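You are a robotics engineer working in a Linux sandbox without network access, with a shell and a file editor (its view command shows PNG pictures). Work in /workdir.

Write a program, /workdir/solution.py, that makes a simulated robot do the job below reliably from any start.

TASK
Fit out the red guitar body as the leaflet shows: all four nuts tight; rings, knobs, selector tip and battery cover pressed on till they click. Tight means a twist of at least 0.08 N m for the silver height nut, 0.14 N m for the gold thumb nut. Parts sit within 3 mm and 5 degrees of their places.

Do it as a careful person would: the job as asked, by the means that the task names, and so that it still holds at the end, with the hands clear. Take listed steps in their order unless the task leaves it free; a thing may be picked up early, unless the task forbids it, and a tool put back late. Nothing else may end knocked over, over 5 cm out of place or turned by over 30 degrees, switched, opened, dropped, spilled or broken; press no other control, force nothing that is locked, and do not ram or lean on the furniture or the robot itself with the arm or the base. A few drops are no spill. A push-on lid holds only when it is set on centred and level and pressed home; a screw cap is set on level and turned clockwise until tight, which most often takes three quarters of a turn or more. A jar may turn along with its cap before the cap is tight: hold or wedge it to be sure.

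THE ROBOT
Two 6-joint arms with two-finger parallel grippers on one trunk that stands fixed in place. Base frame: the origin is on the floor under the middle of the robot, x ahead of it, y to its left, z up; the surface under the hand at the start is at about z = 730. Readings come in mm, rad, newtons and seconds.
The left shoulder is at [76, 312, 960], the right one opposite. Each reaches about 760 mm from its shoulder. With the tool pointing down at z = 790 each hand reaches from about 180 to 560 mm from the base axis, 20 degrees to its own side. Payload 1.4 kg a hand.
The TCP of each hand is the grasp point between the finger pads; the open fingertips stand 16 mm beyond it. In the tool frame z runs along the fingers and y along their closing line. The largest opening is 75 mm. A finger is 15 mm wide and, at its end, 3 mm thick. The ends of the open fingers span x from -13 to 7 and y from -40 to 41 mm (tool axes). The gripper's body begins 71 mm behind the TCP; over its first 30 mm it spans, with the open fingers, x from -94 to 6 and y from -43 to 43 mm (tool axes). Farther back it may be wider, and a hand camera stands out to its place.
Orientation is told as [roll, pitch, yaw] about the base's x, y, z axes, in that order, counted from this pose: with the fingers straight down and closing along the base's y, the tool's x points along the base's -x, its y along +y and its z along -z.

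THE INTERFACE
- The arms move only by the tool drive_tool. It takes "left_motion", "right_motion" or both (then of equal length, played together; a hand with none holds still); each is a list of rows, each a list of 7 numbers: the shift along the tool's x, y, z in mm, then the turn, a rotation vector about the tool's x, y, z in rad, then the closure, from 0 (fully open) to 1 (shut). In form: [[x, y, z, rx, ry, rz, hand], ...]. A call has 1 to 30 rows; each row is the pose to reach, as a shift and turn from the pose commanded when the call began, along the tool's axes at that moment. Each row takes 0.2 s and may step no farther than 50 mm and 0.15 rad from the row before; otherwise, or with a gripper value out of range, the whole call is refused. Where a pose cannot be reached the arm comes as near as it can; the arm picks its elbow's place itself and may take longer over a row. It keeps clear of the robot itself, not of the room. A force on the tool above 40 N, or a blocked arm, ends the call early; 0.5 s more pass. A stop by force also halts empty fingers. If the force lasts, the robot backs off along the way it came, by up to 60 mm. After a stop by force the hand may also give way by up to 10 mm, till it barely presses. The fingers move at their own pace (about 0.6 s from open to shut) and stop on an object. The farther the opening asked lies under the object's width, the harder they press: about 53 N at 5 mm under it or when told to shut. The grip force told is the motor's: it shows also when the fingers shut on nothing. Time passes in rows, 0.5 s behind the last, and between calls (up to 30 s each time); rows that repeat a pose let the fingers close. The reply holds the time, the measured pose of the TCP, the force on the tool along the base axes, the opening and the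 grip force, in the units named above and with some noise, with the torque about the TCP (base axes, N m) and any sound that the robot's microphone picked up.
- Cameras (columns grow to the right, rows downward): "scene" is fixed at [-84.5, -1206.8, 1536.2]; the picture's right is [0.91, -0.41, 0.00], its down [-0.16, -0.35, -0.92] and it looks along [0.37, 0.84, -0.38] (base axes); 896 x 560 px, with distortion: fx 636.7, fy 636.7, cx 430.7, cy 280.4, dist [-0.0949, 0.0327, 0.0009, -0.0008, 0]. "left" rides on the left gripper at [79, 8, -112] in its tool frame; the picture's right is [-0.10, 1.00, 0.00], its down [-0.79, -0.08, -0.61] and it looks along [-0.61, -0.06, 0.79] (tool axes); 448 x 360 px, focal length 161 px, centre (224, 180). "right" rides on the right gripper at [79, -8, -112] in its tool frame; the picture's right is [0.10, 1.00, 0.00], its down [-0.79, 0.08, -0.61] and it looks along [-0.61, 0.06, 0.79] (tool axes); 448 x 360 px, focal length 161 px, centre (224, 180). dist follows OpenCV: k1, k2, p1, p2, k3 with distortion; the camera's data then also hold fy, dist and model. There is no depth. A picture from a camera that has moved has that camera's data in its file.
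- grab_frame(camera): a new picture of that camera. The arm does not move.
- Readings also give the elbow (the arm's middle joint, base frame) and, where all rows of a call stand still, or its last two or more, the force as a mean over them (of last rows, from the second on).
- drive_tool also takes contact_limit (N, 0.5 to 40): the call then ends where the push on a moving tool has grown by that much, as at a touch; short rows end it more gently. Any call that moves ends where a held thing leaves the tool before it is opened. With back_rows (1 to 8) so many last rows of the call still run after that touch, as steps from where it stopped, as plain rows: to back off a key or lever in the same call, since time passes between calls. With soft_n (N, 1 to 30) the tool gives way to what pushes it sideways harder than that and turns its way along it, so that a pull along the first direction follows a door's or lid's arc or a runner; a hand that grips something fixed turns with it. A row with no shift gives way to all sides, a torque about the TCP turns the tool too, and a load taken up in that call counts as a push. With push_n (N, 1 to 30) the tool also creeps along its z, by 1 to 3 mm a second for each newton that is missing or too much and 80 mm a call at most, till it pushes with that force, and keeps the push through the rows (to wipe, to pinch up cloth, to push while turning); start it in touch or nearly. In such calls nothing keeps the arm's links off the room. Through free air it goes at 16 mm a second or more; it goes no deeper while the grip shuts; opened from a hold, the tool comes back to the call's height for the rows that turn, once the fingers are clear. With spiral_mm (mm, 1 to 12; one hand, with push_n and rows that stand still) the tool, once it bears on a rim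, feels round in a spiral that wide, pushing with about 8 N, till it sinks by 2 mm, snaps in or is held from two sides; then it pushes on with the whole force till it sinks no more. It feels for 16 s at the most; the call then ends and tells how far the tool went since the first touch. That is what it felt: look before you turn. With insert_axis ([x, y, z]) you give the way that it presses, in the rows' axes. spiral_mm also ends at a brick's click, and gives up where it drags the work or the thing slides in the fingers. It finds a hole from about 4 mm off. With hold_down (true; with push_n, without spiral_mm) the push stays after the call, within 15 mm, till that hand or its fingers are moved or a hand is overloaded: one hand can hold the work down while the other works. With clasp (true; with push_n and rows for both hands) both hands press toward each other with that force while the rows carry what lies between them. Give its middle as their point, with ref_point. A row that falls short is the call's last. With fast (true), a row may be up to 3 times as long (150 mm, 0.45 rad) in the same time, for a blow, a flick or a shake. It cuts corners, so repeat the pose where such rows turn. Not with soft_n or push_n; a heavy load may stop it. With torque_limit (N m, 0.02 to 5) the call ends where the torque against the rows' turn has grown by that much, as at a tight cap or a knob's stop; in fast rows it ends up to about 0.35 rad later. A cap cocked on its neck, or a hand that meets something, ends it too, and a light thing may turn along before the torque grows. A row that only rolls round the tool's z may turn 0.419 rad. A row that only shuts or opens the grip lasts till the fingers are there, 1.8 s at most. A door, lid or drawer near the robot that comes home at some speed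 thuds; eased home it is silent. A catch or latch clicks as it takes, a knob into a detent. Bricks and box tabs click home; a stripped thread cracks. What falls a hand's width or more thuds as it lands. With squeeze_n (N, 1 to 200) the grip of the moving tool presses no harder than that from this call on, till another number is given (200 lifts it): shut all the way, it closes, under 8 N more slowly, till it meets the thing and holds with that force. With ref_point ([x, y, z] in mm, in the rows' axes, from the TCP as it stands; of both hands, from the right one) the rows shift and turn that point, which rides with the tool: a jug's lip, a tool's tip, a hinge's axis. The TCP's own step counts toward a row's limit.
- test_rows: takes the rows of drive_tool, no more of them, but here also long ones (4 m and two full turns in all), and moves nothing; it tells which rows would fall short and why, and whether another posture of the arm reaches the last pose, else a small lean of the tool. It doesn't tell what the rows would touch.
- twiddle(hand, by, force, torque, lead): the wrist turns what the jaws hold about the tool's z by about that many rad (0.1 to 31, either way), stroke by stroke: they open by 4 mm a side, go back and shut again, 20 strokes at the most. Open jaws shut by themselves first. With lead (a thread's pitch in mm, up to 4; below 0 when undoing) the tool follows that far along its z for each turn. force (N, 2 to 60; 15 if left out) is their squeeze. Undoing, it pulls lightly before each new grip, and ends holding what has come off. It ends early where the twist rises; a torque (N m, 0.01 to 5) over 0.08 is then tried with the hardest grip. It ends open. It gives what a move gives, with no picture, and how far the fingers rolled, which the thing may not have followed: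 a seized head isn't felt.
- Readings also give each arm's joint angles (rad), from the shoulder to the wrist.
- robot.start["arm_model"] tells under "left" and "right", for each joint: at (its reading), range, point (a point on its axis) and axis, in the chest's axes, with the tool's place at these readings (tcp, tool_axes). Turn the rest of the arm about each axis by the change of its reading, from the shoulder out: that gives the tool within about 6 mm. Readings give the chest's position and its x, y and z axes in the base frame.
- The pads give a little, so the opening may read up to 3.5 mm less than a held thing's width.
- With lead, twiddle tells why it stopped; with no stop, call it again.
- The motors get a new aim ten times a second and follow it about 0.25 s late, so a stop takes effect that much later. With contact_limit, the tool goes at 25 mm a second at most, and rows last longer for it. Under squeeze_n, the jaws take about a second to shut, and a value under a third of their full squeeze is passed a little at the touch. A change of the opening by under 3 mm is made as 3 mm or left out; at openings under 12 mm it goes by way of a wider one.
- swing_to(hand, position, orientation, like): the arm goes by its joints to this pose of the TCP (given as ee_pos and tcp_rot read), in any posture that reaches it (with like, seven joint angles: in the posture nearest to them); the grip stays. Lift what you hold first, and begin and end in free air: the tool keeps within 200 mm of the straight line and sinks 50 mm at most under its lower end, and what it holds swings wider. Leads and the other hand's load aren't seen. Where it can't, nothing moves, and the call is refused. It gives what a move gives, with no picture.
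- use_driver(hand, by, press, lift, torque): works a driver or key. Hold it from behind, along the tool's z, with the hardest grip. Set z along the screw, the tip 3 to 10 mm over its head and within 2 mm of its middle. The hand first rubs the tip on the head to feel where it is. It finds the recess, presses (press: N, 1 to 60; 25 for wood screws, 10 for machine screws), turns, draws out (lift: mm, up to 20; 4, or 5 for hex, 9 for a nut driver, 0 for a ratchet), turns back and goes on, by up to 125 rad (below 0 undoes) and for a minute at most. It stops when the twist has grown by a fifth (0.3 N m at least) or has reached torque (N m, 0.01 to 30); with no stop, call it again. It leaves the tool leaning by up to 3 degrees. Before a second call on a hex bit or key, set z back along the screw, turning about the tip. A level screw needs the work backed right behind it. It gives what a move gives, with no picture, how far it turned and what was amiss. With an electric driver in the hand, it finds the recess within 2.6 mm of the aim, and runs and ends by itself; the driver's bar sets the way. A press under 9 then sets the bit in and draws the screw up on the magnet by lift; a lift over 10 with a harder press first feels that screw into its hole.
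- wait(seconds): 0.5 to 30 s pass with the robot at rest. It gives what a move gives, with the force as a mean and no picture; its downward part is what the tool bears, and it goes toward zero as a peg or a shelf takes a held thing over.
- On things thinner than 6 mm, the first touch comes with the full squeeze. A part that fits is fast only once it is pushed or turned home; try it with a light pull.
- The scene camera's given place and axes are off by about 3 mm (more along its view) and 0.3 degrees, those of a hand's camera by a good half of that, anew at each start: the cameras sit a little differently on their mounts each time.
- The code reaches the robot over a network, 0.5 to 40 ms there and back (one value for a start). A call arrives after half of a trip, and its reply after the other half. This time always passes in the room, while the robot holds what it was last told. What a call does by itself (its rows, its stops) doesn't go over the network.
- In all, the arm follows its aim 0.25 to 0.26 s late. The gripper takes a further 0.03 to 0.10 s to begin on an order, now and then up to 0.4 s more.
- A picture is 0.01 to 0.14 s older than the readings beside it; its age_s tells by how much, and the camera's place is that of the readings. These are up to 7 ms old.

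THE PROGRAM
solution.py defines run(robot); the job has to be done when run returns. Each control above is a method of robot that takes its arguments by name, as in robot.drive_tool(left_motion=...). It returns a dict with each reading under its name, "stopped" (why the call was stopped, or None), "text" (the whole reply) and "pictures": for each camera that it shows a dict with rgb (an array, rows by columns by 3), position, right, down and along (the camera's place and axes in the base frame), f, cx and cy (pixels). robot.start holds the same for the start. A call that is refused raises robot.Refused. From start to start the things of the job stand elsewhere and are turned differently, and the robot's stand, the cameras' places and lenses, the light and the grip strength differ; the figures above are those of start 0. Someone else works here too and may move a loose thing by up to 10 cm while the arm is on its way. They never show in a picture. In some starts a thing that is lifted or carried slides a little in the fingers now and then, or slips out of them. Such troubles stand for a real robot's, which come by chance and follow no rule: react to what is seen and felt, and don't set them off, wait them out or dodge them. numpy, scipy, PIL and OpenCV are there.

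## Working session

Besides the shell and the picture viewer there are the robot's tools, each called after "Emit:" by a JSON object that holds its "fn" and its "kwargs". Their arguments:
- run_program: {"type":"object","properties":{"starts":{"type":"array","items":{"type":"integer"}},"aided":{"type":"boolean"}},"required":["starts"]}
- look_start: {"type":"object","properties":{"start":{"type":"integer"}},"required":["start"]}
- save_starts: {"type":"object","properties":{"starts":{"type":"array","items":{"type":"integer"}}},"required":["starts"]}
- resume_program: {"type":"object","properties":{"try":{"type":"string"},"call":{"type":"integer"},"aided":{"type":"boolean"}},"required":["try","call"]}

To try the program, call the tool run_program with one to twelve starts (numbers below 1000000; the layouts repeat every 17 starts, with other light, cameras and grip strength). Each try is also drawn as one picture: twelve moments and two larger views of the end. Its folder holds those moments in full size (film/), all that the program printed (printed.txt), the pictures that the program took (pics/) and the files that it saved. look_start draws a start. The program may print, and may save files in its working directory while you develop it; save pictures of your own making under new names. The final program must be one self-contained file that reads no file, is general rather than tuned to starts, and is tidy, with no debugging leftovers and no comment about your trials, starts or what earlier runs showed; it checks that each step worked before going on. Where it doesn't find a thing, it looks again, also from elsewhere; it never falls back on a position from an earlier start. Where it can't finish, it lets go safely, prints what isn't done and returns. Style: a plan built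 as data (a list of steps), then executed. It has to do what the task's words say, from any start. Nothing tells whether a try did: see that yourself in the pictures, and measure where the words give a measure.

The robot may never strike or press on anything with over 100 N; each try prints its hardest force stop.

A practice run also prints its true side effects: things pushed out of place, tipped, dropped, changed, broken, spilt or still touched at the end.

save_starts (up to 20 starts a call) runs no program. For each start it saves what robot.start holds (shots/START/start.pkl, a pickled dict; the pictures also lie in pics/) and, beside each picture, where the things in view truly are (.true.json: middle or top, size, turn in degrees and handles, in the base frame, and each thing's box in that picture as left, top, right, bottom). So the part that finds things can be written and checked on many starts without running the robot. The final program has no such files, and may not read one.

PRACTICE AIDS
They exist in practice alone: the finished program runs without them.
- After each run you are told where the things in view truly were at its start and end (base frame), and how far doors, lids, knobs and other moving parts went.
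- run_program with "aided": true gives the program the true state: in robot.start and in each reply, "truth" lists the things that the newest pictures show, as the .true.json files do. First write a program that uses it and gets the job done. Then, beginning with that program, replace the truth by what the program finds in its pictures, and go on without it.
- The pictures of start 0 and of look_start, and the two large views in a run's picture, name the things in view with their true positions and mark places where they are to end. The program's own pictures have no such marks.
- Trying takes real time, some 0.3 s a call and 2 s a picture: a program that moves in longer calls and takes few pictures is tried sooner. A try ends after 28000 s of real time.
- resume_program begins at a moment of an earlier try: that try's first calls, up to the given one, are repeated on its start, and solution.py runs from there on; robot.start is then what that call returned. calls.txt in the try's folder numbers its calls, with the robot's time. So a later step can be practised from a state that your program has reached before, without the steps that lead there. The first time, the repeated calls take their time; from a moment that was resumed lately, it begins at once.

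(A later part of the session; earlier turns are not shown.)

```bash
cd /workdir && cat dev/70_act.py
```

```text
# ---------------------------------------------------------------- handling the parts

HOVER = 42.0  # how far over a grasp the hand takes its last look
NUT_TURNS = 6  # from the first thread to the stop
NUT_SQUEEZE = 40
SIDE_VIEWS = ((-30, 0, 230, 0.3, 0.9, 0), (-60, 0, 210, 0.1, 1.5, 0.3), (0, -30, 210, 0.6, 0.4, -0.3),
              (-40, 0, 200, 0, -0.5, 0.3), (-30, 0, 220, 0.4, -1.4, -0.1), (-60, -20, 190, 0.7, -0.3, 0.1))
SURVEY = ((0, -190), (220, -140), (430, -140), (430, 90), (240, 90), (60, 140))  # mirrored for the left hand


def in_axes(R, cov):
    """A pose covariance that is given in a frame's own axes, in the world's."""
    M = np.kron(np.eye(2), R)
    return M @ cov @ M.T


def apart(a, b, lever=50.0):
    """How far two poses differ, with turns counted at this lever."""
    return np.linalg.norm(twist_to(a, b) * np.repeat([1, lever], 3))


class Bench:
    """The two hands, what is known of the parts, and the skills to handle them."""

    def __init__(self, robot):
        self.hands = [Hand(robot, side) for side in ("left", "right")]
        self.parts, self.pockets, self.busy, self.chart = [], dict(POCKETS), None, None
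        self.bare = Ground([])

    def ground(self, *without):
        return Ground([part for part in self.parts if part not in without])

    def use(self, hand):
        """Get the other hand out of the way."""
        if self.busy not in (None, hand):
            self.busy.travel(PARKED, 0)
        self.busy = hand

    # Looking

    def marks(self):
        return [(shape, np.eye(4)) for shape in (*self.pockets.values(), BOARD_EDGE, POSTS)]

    def fitted_shapes(self, *without):
        return [(part.kind.shape, part.pose) for part in self.parts if part.fitted and part not in without]

    def look(self, hand):
        """A picture whose camera pose is put right by the body's marks."""
        view = hand.look()
        own = len(view.screens)
        view.screens += self.fitted_shapes() + ([(hand.load.kind.shape, view.tool @ hand.hold)] if hand.load else [])
        learn_from(hand, view, self.marks())
        del view.screens[own:]
        return view

    def watch(self, hand):
        """Look, and bring the list of the loose parts in line with what is seen."""
        view = self.look(hand)
        self.chart.add(view, [(BODY, np.eye(4)), *self.fitted_shapes()])
        earlier, self.parts = self.parts, [part for part in self.parts if part.fitted]
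        for kind in KINDS:
            taken = [part.place for part in self.parts if part.kind is kind]
            for spot in self.chart.spots(kind, taken, kind.count - len(taken)):
                same = [part for part in earlier if part.kind is kind and part not in self.parts
                        and np.linalg.norm((part.place - spot)[:2]) < 14 + 0.3 * kind.radius]
                part = same[0] if same else Part(kind, resting(kind, np.eye(3), spot))
                distance = np.linalg.norm(view.eye - spot)
                if distance < min(0.75 * part.seen_at, 330) and view.shows(spot[None] + 7 * Z, 12)[0]:
                    part.pose, part.seen_at = locate(kind, [view], self.bare, spot, False)[1], distance
                self.parts.append(part)
        return view

    def watch_spot(self, hand, target, distance, *angles, floor=SAFE_Z):
        goal = hand.reachable_gaze(np.array(target, float), distance, *angles, floor=floor)
        if goal is None:
            return None
        self.use(hand)
        hand.travel(goal, 4)
        return self.watch(hand)

    def survey(self, hand, turn=0.0):
        for x, y in SURVEY:
            self.watch_spot(hand, (-hand.chain.mirror * x, y, BOARD_Z - BODY_Z), 240, 0.1, turn)

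    def start_up(self):
        """Let each arm learn where it truly is over the body, and find the parts."""
        for hand in sorted(self.hands, key=lambda hand: hand.q[0]):
            hand.travel(PARKED, 0)
        for hand in self.hands:
            self.use(hand)
            hand.relax()
            hand.geometry.fit_mount([hand.robot.start["pictures"][hand.side]], FULL_OPENING)
            find_body(hand, self.marks())
            self.chart = self.chart or Chart(self.bare, hand.geometry.body)
            for x, y, *how in SIDE_VIEWS:
                self.watch_spot(hand, (x, y, 0), *how)
            self.survey(hand)

    def nearest_hand(self, place):
        return min(self.hands, key=lambda hand: np.linalg.norm(apply(hand.geometry.body, place) - hand.chain.shoulder)
                   - 60 * (hand is self.busy))

    def find(self, kind, near=None):
        """A loose part of this kind; if none is known, the bench is searched again from other sides."""
        for turn in (0.9, -0.9, 0.0, None):
            loose = [part for part in self.parts if part.kind is kind and not part.fitted]
            if loose:
                return loose[0] if near is None else min(loose, key=lambda part: np.linalg.norm(part.place - near))
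            if turn is not None:
                say(f"  searching for the {kind.name}")
                self.chart.weight *= 0.1
                for hand in sorted(self.hands, key=lambda hand: hand is not self.busy):
                    hand.opening = FULL_OPENING
                    self.watch_spot(hand, (-40, 0, 0), 220, 0.1, turn)
                    self.survey(hand, turn)
        raise Trouble(f"no {kind.name} was found")

    # Taking and setting down

    def sight(self, kind, goal, drop, near, **options):
        """Look at a loose part from two sides and hover over it; gives the part and the move that takes it."""
        views, taker, hover = [], None, None
        for attempt in range(10):
            part = self.find(kind, near)
            ground, near = self.ground(part), part.place
            if views and part.seen_at == 0:
                move = plan_move(self.hands, ground, part, goal, drop, taker, **options)
                if move is None:
                    raise Trouble(f"no way was found to take the {kind.name}")
                if hover is not None and move.hand is taker and apart(hover, raised(move.tool, HOVER)) < 20:
                    return part, move
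                views, taker = views[-2:] if taker is move.hand else [], move.hand
                hover = raised(move.tool, HOVER) if views else None
            else:
                views, hover = [], None
                taker = self.nearest_hand(near)
            if hover is None:
                taker.opening = FULL_OPENING
                view = self.watch_spot(taker, near, 175, 0.0, (0.8, -0.8, 0.0)[attempt % 3], floor=near[2] + 45)
            else:
                taker.opening = move.pinch.opening
                taker.travel(hover, 3)
                view = self.watch(taker)
            if view is None:
                self.chart.forget(kind, near, kind.radius + 20)
                self.parts.remove(part)
            elif part in self.parts:
                views.append(view)
                score, part.pose = locate(kind, views, Ground([p for p in self.parts if p is not part]), near)
                scores = [Likeness(kind, [v], near)(part.pose[None, :3, :3], part.place[None], 0.5)[0] for v in views]
                part.seen_at = 0 if min(scores) > 0.15 and min(scores) > 0.3 * max(scores) else 200
                say(f"  seen {np.round(scores, 2).tolist()} {part.place} T{np.degrees(angle(part.pose[:3, 2], Z)):.0f} {against_truth(taker, part)}")
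        raise Trouble(f"the {kind.name} was not made out")

    def pick(self, part, move):
        hand = move.hand
        hand.opening = move.pinch.opening
        hand.settle(raised(move.tool, 18), 1.5)
        miss = hand.glide(move.tool)
        if np.linalg.norm(miss[:3]) > 2:
            miss = hand.glide(move.tool, shake=1.4)
        say(f"  {hand.side} cost {move.cost:.1f} tilt {np.degrees(angle(move.tool[:3, 2], -Z)):.0f} final {move.final} miss {miss[:3]}")
        if np.linalg.norm(miss[:3]) > 4:
            raise Trouble(f"the fingers did not get round the {part.kind.name}")
        hand.grip(0, squeeze_n=200)
        say(f"  width {hand.width} of {move.pinch.width}")
        if not -3.6 < hand.width - move.pinch.width < 2.5 or hand.width < 1:
            hand.grip(move.pinch.opening)
            raise Trouble(f"the {part.kind.name} did not lie between the fingers as planned")
        hand.load, hand.hold = part, inv(move.tool) @ part.pose
        hand.hold[::2, 3] = (inv(hand.pose) @ part.pose)[::2, 3]
        self.chart.forget(part.kind, part.place, part.kind.radius + 25)
        hand.glide(raised(hand.pose, 35), shake=0, step=8)
        self.refit_load(hand, self.look(hand))

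    def refit_load(self, hand, view):
        """Bring the hold up to date with a picture; gives how far the load has moved in the fingers."""
        part, start, R = hand.load, view.tool @ hand.hold, view.tool[:3, :3]
        sight = unit(start[:3, 3] - view.eye)
        cov = in_axes(R, spread([1.2, 0.5, 1.2], [0.01, 0.02, 0.015]))
        cov[:3, :3] -= 0.9 * np.outer(cov[:3, :3] @ sight, cov[:3, :3] @ sight) / (sight @ cov[:3, :3] @ sight)
        result = fit([view], part.kind.shape, start, cov, (4, 3, 2))
        likeness = Likeness(part.kind, [view], start[:3, 3])
        value = likeness(result.pose[None, :3, :3], result.pose[None, :3, 3], 0.5)[0]
        steps = RANDOM.normal(size=(300, 3))
        slid = evolve(likeness, Rotation.from_rotvec(steps[:, :1] * 0.15 * R[:, 1]).as_matrix() @ start[:3, :3],
                      start[:3, 3] + steps[:, 1:2] * 4 * Z, 1.5 * Z, 0.06 * R[:, 1], (1.2, 1.2, 0.5, 0.5, 0.5), along=True)
        other = fit([view], part.kind.shape, slid, cov, (2, 2))
        gain = likeness(other.pose[None, :3, :3], other.pose[None, :3, 3], 0.5)[0] - value
        if gain > 0.15 and other.score > result.score + 0.08:
            result = other
        moved = apart(start, result.pose, part.kind.radius)
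        note(tag="load", twist=twist_to(hand.hold, inv(view.tool) @ result.pose), score=result.score, pose=result.pose, view=view.pose, kind=part.kind.name)
        if result.score > 0.3:
            hand.hold = inv(view.tool) @ result.pose
        part.pose = view.tool @ hand.hold
        say(f"    load {result.score:.2f} value {value:.2f} gain {gain:.2f} moved {moved:.1f} {against_truth(hand, part)}")
        return moved

    def put(self, hand, target, opening):
        """Set the load down on the bench, aslant if it has to be and will fall upright."""
        part = hand.load
        kind, ground = part.kind, self.ground(part)
        spot = np.r_[target[:2, 3], ground.height(target[:2, 3])]
        slants = np.linspace(-1, 1, 17) * kind.topple * (target[2, 2] > 0.9)
        turns = [target @ alike @ frame(R=rot(slant * hand.hold[1, :3])) for slant in slants for alike in kind.alike]
        tools = np.array([resting(kind, T[:3, :3], spot) for T in turns]) @ inv(hand.hold)
        cost, lift = pose_costs(hand, ground, tools, hand.width, opening, 4, 0.02)
        cost += 5 * np.abs(slants).repeat(len(kind.alike))
        if not np.isfinite(cost.min()):
            raise Trouble(f"the {kind.name} can't be set down in this hold")
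        tool = raised(tools[cost.argmin()], lift[cost.argmin()])
        hand.travel(raised(tool, 25), 1)
        miss = hand.glide(tool)
        say(f"  put at {spot} tilt {np.degrees(angle(tool[:3, 2], -Z)):.0f} slant {np.degrees(slants[cost.argmin() // len(kind.alike)]):.0f} lift {lift[cost.argmin()]:.1f} miss {miss[:3]}")
        self.let_go(hand, opening)
        self.parts.remove(part)
        self.watch(hand)
        return spot

    def let_go(self, hand, opening):
        part = hand.load
        for wider in (hand.width + 4, opening):
            hand.grip(min(wider, opening))
        part.pose, hand.load = hand.pose @ hand.hold, None
        hand.glide(raised(hand.pose, HOVER), shake=0, step=8)

    def fetch(self, kind, goal, drop):
        """Take a part of this kind in a hold in which it can be fitted, setting it down between holds if need be."""
        near = None
        for moves in range(7):
            part, move = self.sight(kind, goal, drop, near, move_cost=MOVE_COST * (1 + moves))
            self.pick(part, move)
            if move.final:
                return move
            near = self.put(move.hand, move.target, move.pinch.opening)
        raise Trouble(f"no good hold of the {kind.name} was found")

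    def recover(self):
        """After a trouble, rise clear, and set a part that is still held down on the bench."""
        hand = self.busy
        if hand is None:
            return
        hand.relax()
        if hand.load and hand.width < 1:
            say("  lost the load")
            self.parts.remove(hand.load)
            hand.load = None
        place = hand.pose[:3, 3]
        with contextlib.suppress(Trouble):
            hand.glide(raised(hand.pose, max(SAFE_Z - hand.lowest(hand.pose), 5)), shake=0)
        if hand.load:
            self.refit_load(hand, self.look(hand))
            targets = self.ground(hand.load).rests(hand.load.kind, hand.geometry.body)
            for target in sorted(targets, key=lambda T: np.linalg.norm(T[:3, 3] - place) - 300 * T[2, 2]):
                with contextlib.suppress(Trouble):
                    if hand.load:
                        self.put(hand, target, min(hand.width + 16, FULL_OPENING))
        elif self.chart:
            hand.opening = FULL_OPENING
            self.watch_spot(hand, [*place[:2], BOARD_Z - BODY_Z], 230)

    # Fitting

    def refit_base(self, hand, view, part):
        cov = spread([1.0, 1.0, 0.3], [0.003, 0.003, 0.02]) + hand.geometry.doubt(view.q, view.lag, part.place)
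        screens = self.fitted_shapes(part) + [(hand.load.kind.shape, view.tool @ hand.hold), (BODY, np.eye(4))]
        result = fit([view], part.kind.shape, part.pose, cov, (3, 2, 2), screens=screens)
        note(tag="fit", score=result.score, pose=result.pose, view=view.pose, kind=part.kind.name)
        say(f"    base {result.score:.2f} {result.pose[:3, 3]}")
        return result.pose if result.score > 0.4 else part.pose

    def insert(self, hand, step, base, opening):
        """Bring the load over its place and dab it on the rim, each time where the hole most likely is, till it sinks in."""
        part = hand.load
        tools = step.goal(base) @ part.kind.alike @ inv(hand.hold)
        cost, lift = pose_costs(hand, self.ground(part), tools, hand.width, opening, step.drop + 2, 0.02)
        if not np.isfinite(cost.min()):
            raise Trouble(f"the {part.kind.name} can't be brought to its place in this hold")
        tool, lift = tools[cost.argmin()], lift[cost.argmin()]
        goal = tool @ hand.hold
        say(f"  fitting at tilt {np.degrees(angle(tool[:3, 2], -Z)):.0f} lift {lift:.1f}")

        def aim():
            view = self.look(hand)
            moved = self.refit_load(hand, view)
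            shift = self.refit_base(hand, view, base) @ inv(base.pose) if base else np.eye(4)
            place = frame(apply(shift, goal[:3, 3]), rot(rotvec(shift[:3, :3])[2] * Z) @ goal[:3, :3])
            return hand.pose @ inv(view.tool) @ place @ inv(hand.hold), moved

        top, enough = step.entry, min(0.6 * step.entry, 5.0)
        hand.travel(raised(tool, top + 22), 3)
        hand.settle(raised(aim()[0], top + 9), 2)
        grid = np.stack(np.meshgrid(*[np.arange(-5, 5.1, 0.25)] * 2), -1)
        far = (grid ** 2).sum(-1)
        belief = fresh = np.exp(-far / (2 * 1.1 ** 2)) + 0.05 * np.exp(-far / (2 * 2.5 ** 2))
        for attempt in range(14):
            tool, moved = aim()
            belief = fresh if moved > 2.5 else belief
            feeling = attempt == 0 and step.entry < 6
            offset = grid.reshape(-1, 2)[cv2.GaussianBlur(belief, (0, 0), 3).argmax()]
            if feeling:
                offset = 4.5 * unit(tool[:2, 1])
            landed, now = self.dab(hand, tool, offset, top, 1 if feeling else 4)
            say(f"  dab {attempt} aim {offset} top {top:.1f} landed {landed} now {now}")
            if now[2] < top - enough and not feeling:
                return self.sink(hand, tool, lift)
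            belief = belief * (1 - 0.85 * np.exp(-(((grid - landed[:2]) ** 2).sum(-1) / 1.2 ** 2) ** 2))
            top = now[2] if feeling else max(top, min(now[2], top + 2))
            hand.glide(raised(hand.pose, top + 7 - now[2]), shake=0)
        raise Trouble(f"the {part.kind.name} did not go in")

    def dab(self, hand, tool, offset, top, stirs):
        """Come down on one spot and stir; gives where the tool landed and where it got to, from its goal."""
        hand.settle(hand.over(frame(tool[:3, 3] + [*offset, top], tool[:3, :3]), 5), 1.2)
        hand.dip(hand.pose[2, 3] - tool[2, 3] - top + 2.5)
        landed = now = twist_to(tool, hand.pose)[:3]
        for _ in range(stirs):
            before = now[2]
            hand.wiggle()
            now = twist_to(tool, hand.pose)[:3]
            if now[2] < top - 6 or before - now[2] < 0.7:
                break
        return landed, now

    def sink(self, hand, tool, lift):
        """Lower a load that has entered its hole, as far as the fingers can follow."""
        goal = frame([*hand.pose[:2, 3], tool[2, 3] + lift], tool[:3, :3])
        left = hand.glide(raised(goal, -1.5))[2] - 1.5 if hand.pose[2, 3] > goal[2, 3] + 2 else 0
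        for force in (2, 4, 6, 8):
            say(f"  sink left {left:.1f} {reading(hand)}")
            if left < 1.5:
                break
            hand.wiggle(force, 4)
            left = hand.pose[2, 3] - goal[2, 3]
        if left > 4:
            raise Trouble(f"the {hand.load.kind.name} stuck on its way in")

    def press_home(self, hand, clicks):
        for force in (12, 18, 24, 30, 36):
            if hand.clicks == clicks:
                hand.press(force)
        if hand.clicks == clicks:
            raise Trouble(f"the {hand.load.kind.name} did not click")

    def tighten(self, nut, rise):
        """Screw a nut down, stroke by stroke, till the pads twice slip on it; it stands so far over its seat."""
        plan = plan_stroke(self.hands, self.ground(nut), nut)
        if plan is None:
            raise Trouble(f"no way was found to turn the {nut.kind.name}")
        hand, tool, turn = plan
        width, turned, slips = nut.kind.pinches[0].width, 0.0, 0
        self.use(hand)
        hand.opening = width + 2 * NUT_ROOM
        hand.travel(raised(tool, HOVER), 3)
        view = self.look(hand)
        centre = apply(hand.pose @ inv(view.tool), nut.place)
        tool = frame(centre - nut.place) @ tool
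        say(f"  strokes {hand.side} tilt {np.degrees(angle(tool[:3, 2], -Z)):.0f} turn {np.degrees(turn):.0f}")
        while turned < 2 * np.pi * (NUT_TURNS + 3):
            start = raised(tool, rise * max(0, 1 - (turned + turn / 2) / (2 * np.pi * NUT_TURNS)))
            hand.settle(raised(start, 12), 2.5)
            miss = hand.glide(start)
            hand.grip(0, squeeze_n=NUT_SQUEEZE)
            if abs(hand.width - width + 1) > 2.6:
                hand.grip(width + 2 * NUT_ROOM, squeeze_n=200)
                raise Trouble(f"the {nut.kind.name} was not between the fingers")
            hand.circle(start, centre, -turn, 2.0)
            lag, strained, gripped = hand.aim - hand.q, hand.q, hand.width
            torque = hand.reply[hand.side + "_wrist_torque"]
            hand.grip(width + 2 * NUT_ROOM, squeeze_n=200)
            spring = abs(hand.q[5] - strained[5])
            turned += turn
            say(f"    turned {turned / 2 / np.pi:.2f} miss {miss[:3]} w {gripped} lag {(lag * 1e3).round()} spring {spring * 1e3:.0f} Tz {torque[2]} {truth_only(hand, nut)}")
            slips = slips + 1 if spring > 0.03 and turned > 2 * np.pi * (NUT_TURNS - 0.5) else 0
            end = frame(centre, rot(-turn * Z)) @ frame(-centre) @ raised(start, 18)
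            hand.glide(end, shake=0, step=8)
            if slips == 2:
                return hand.glide(raised(end, HOVER - 18), shake=0, step=10)
            hand.circle(end, centre, turn)
        raise Trouble(f"the {nut.kind.name} did not come tight")
```

```bash
cd /workdir && cat dev/80_job.py exp/rec.py exp/full.py b.sh r.sh build.py tmp/sub.py
```

```text
# ---------------------------------------------------------------- the job


@dataclass(eq=False)
class Step:
    """One part of the leaflet, and how it goes on."""
    number: int  # of the leaflet's picture
    kind: Kind
    seat: tuple  # the part's middle when it is home
    entry: float  # how far over its seat, or its first thread, it meets the rim
    drop: float = 2.0  # how far over its seat it may be let go
    thread: float = 0.0  # how far it is screwed down
    clicks: bool = False
    on: Kind = None  # the fitted part that it goes onto and is lined up with
    covers: str = None  # the pocket that it hides

    def goal(self, base=None):
        """Where the part goes in; on a base, it follows that one's play."""
        pose = frame(np.add(self.seat, self.thread * Z))
        return pose if base is None else base.pose @ inv(base.seat) @ pose


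PLAN = [
    Step(2, TAILPIECE, (TAIL_X, 0, 9), 22.5, drop=6),
    Step(2, HEIGHT_NUT, (BRIDGE_X, BRIDGE_Y, 6), 14.5, thread=5),
    Step(2, HEIGHT_NUT, (BRIDGE_X, -BRIDGE_Y, 6), 14.5, thread=5),
    Step(3, BRIDGE, (BRIDGE_X, 0, 15), 11.5, drop=4),
    Step(3, THUMB_NUT, (TAIL_X, TAIL_Y, 22), 3.2, drop=0, thread=6),
    Step(3, THUMB_NUT, (TAIL_X, -TAIL_Y, 22), 3.2, drop=0, thread=6),
    Step(4, SILVER_PICKUP, (PICKUP_X[0], 0, -1), 14, drop=6, covers="silver pickup"),
    Step(4, BLACK_PICKUP, (PICKUP_X[1], 0, -1), 14, drop=6, covers="black pickup"),
    Step(5, RING, (PICKUP_X[0], 0, 4), 11.6, drop=0, clicks=True, on=SILVER_PICKUP),
    Step(5, RING, (PICKUP_X[1], 0, 4), 11.6, drop=0, clicks=True, on=BLACK_PICKUP),
    Step(6, BATTERY, (*BATTERY_AT, -14), 22.5, drop=16),
    Step(6, SELECTOR, (*SELECTOR_AT, 5), 16, drop=5, covers="selector"),
    Step(6, PLATE, (*PLATE_AT, 2), 14.5, drop=5, covers="plate"),
    Step(7, COVER, (*BATTERY_AT, 5), 4, drop=0, clicks=True, covers="battery"),
    Step(7, TIP, (*SELECTOR_AT, 24), 11, drop=0, clicks=True, on=SELECTOR),
    Step(7, KNOB, (PLATE_AT[0] + SHAFT_X, PLATE_AT[1], 15), 12, drop=0, clicks=True, on=PLATE),
    Step(7, KNOB, (PLATE_AT[0] - SHAFT_X, PLATE_AT[1], 15), 12, drop=0, clicks=True, on=PLATE),
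]
TRIES = 4


def fit_part(bench, step):
    """Fetch a part and put it in its place; gives the part."""
    base = next((part for part in bench.parts if part.fitted and part.kind is step.on), None)
    move = bench.fetch(step.kind, step.goal(base), step.drop)
    hand, part, clicks = move.hand, move.hand.load, move.hand.clicks
    bench.insert(hand, step, base, move.pinch.opening)
    if step.clicks:
        bench.press_home(hand, clicks)
    bench.let_go(hand, move.pinch.opening)
    part.pose, part.seat, part.fitted = raised(step.goal(base), -step.thread), frame(step.seat), True
    view = bench.look(hand)
    result = fit([view], step.kind.shape, raised(part.pose, step.thread), spread([1, 1, 0.3], [0.003, 0.003, 0.02]),
                 (3, 2, 2), screens=bench.fitted_shapes(part) + [(BODY, np.eye(4))])
    note(tag="fit", score=result.score, pose=result.pose, view=view.pose, kind=part.kind.name)
    say(f"  in place {result.score:.2f} {result.pose[:3, 3]} {truth_only(hand, part)}")
    if result.score > 0.4 and not step.thread:
        part.pose = frame([*result.pose[:2, 3], step.seat[2]], rot(rotvec(result.pose[:3, :3])[2] * Z))
    bench.pockets.pop(step.covers, None)
    return part


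def do_step(bench, step):
    """Carry one step out, with new tries after troubles; gives the last trouble if it stays undone."""
    part = None
    for _ in range(TRIES):
        try:
            part = part or fit_part(bench, step)
            if step.thread:
                bench.tighten(part, step.thread)
            return None
        except Trouble as error:
            trouble = error
            say(f"  TROUBLE {error} | {extra(bench.busy.reply['text'])}")
            with contextlib.suppress(Trouble):
                bench.recover()
    return trouble


def run(robot):
    bench, left = Bench(robot), list(PLAN)
    try:
        bench.start_up()
        say(known_parts(bench))
        for step in PLAN:
            say(f"{step.kind.name} t {robot.t:.0f} call {robot.n} real {time.time() - T0:.0f} cpu {time.process_time():.0f}")
            if step.on and step.on in [other.kind for other in left]:
                continue
            trouble = do_step(bench, step)
            if trouble:
                print(f"Leaflet step {step.number}: {trouble}.")
            else:
                left.remove(step)
    except Trouble as trouble:
        print(f"Stopped: {trouble}.")
    for hand in sorted(bench.hands, key=lambda hand: hand is not bench.busy):
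        with contextlib.suppress(Trouble):
            hand.travel(PARKED)
    print("Not done: " + ", ".join(step.kind.name for step in left) if left else "The guitar is fitted out.")


import pickle, time, traceback
LOG = []
np.set_printoptions(suppress=True, precision=1, linewidth=200)
class Rec:
    "records every call"
    def __init__(s, robot):
        s.r, s.start, s.Refused, s.n, s.truth, s.t = robot, robot.start, robot.Refused, 0, robot.start.get('truth'), 0
    def __getattr__(s, name):
        def call(**kw):
            rep = getattr(s.r, name)(**kw); s.n += 1; s.t = rep.get('t', s.t)
            if rep.get('truth'): s.truth = rep['truth']
            keep = dict(rep)
            if keep.get('pictures'): keep['pictures'] = {c: {**p, 'rgb': cv2.imencode('.png', np.ascontiguousarray(p['rgb']), [cv2.IMWRITE_PNG_COMPRESSION, 1])[1]} for c, p in keep['pictures'].items()}
            LOG.append(dict(n=s.n, call=name, args=kw, reply=keep))
            return rep
        return call
def note(**kw):
    if kw.get('tag') == 'text':
        if 'heard' in kw['text']: say('    ' + kw['text'][kw['text'].index('heard'):][:60])
    else: LOG.append(dict(call='note', **kw))
def dump(robot, hands):
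    pickle.dump(dict(log=LOG, start=robot.start, geo={h.side: {k: v for k, v in h.geometry.__dict__.items() if k != 'chain'} for h in hands}), open('log.pkl', 'wb'))
T0 = time.time(); real_run = run; BENCH = []
_init = Bench.__init__
def _new(self, robot): _init(self, robot); BENCH.append(self)
Bench.__init__ = _new
NAMES = {'black guitar pickup': BLACK_PICKUP, 'silver guitar pickup': SILVER_PICKUP, 'silver guitar bridge': BRIDGE, 'gold tailpiece': TAILPIECE, 'silver control plate': PLATE, 'pickup selector': SELECTOR, 'blue preamp battery': BATTERY, 'cream pickup ring': RING, 'silver height nut': HEIGHT_NUT, 'gold thumb nut': THUMB_NUT, 'black control knob': KNOB, 'orange selector tip': TIP, 'black battery cover': COVER}
def say(text): open('say.txt', 'a').write(text + '\n'); note(tag='say', text=text)
def extra(text): return ' | '.join(l for l in text.split('\n') if not l.startswith(('left_', 'right_', 'chest', 'head', 't:', 'left joints', 'right joints', 'truth')))[:300]
def reading(hand):
    r = hand.reply; s = hand.side
    return 'z %.1f F %s w %.1f' % (hand.pose[2, 3], r[s + '_ft_force'], hand.width)
def _true(hand, part):
    b = hand.geometry.body; B = frame([1.35, .9, 0]) @ inv(frame([467 + 50 * round((b[0, 3] - 467) / 50), 42 + 50 * round((b[1, 3] - 42) / 50), 778], rot(-np.pi / 2 * Z)))
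    ts = [(apply(B, t['centre']), t) for t in hand.robot.truth or [] if NAMES.get(t['name']) is part.kind]
    return min(ts, key=lambda a: np.linalg.norm(a[0] - part.place)) if ts else (None, None)
def against_truth(hand, part):
    p, t = _true(hand, part)
    return '' if t is None else 'err %s trueT %s' % (part.place - p, t.get('tilt'))
def truth_only(hand, part):
    if not hand.robot.start.get('truth'): return ''
    p, t = _true(hand, part)
    return '' if t is None else 'true %s yaw %s T %s' % (p, t['yaw'], t.get('tilt'))
def known_parts(bench):
    seen = {}
    for e in LOG:
        for t in (e.get('reply') or {}).get('truth') or []: seen[(t['name'], tuple(np.round(np.array(t['centre']) / 8)))] = t
    h = bench.hands[0]; keep = h.robot.truth; h.robot.truth = list(seen.values()); out = []
    for p in bench.parts:
        q, t = _true(h, p)
        if t is not None and np.linalg.norm(q - p.place) > 8: out.append('%s off %.0f' % (p.kind.name, np.linalg.norm(q - p.place)))
    h.robot.truth = keep
    return 'body %s known %d %s' % (h.geometry.body[:2, 3], len(bench.parts), out)
def run(robot):
    robot = Rec(robot)
    try: real_run(robot)
    except Exception: say(traceback.format_exc()); print('CRASH')
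    say('end t %.0f call %d real %.0f cpu %.0f' % (robot.t, robot.n, time.time() - T0, time.process_time()))
    dump(robot, BENCH[0].hands)
_do_step = do_step
def do_step(bench, step):
    try: return _do_step(bench, step)
    except Exception:
        say('  BUG ' + traceback.format_exc()[-500:]); bench.recover(); return 'bug'
#!/bin/bash
cd /workdir && python3 build.py exp/rec.py exp/full.py ${1:+exp/$1.py} && python3 -c "exec(open('solution.py').read())"
#!/bin/bash
cd /workdir; export OMP_NUM_THREADS=1 OPENBLAS_NUM_THREADS=1 PYTHONPATH=/workdir:/workdir/tmp:$PYTHONPATH; exec python3 "$@"
import glob,sys
def source(extra=()):
    return ''.join(open(f).read() for f in sorted(glob.glob('/workdir/dev/[0-9][0-9]_*.py'))+list(extra))
if __name__=='__main__':
    open('/workdir/solution.py','w').write(source(sys.argv[1:]))
def sub(f,*pairs):
    f='/workdir/'+f; s=open(f).read()
    for a,b in zip(pairs[::2],pairs[1::2]):
        assert s.count(a)==1,(f,a,s.count(a)); s=s.replace(a,b)
    open(f,'w').write(s)
def between(f,a,b,new):
    f='/workdir/'+f; s=open(f).read(); assert s.count(a)==1,(f,a,s.count(a)); i=s.index(a); j=s.index(b,i) if b else len(s)
    open(f,'w').write(s[:i]+new+s[j:])
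```

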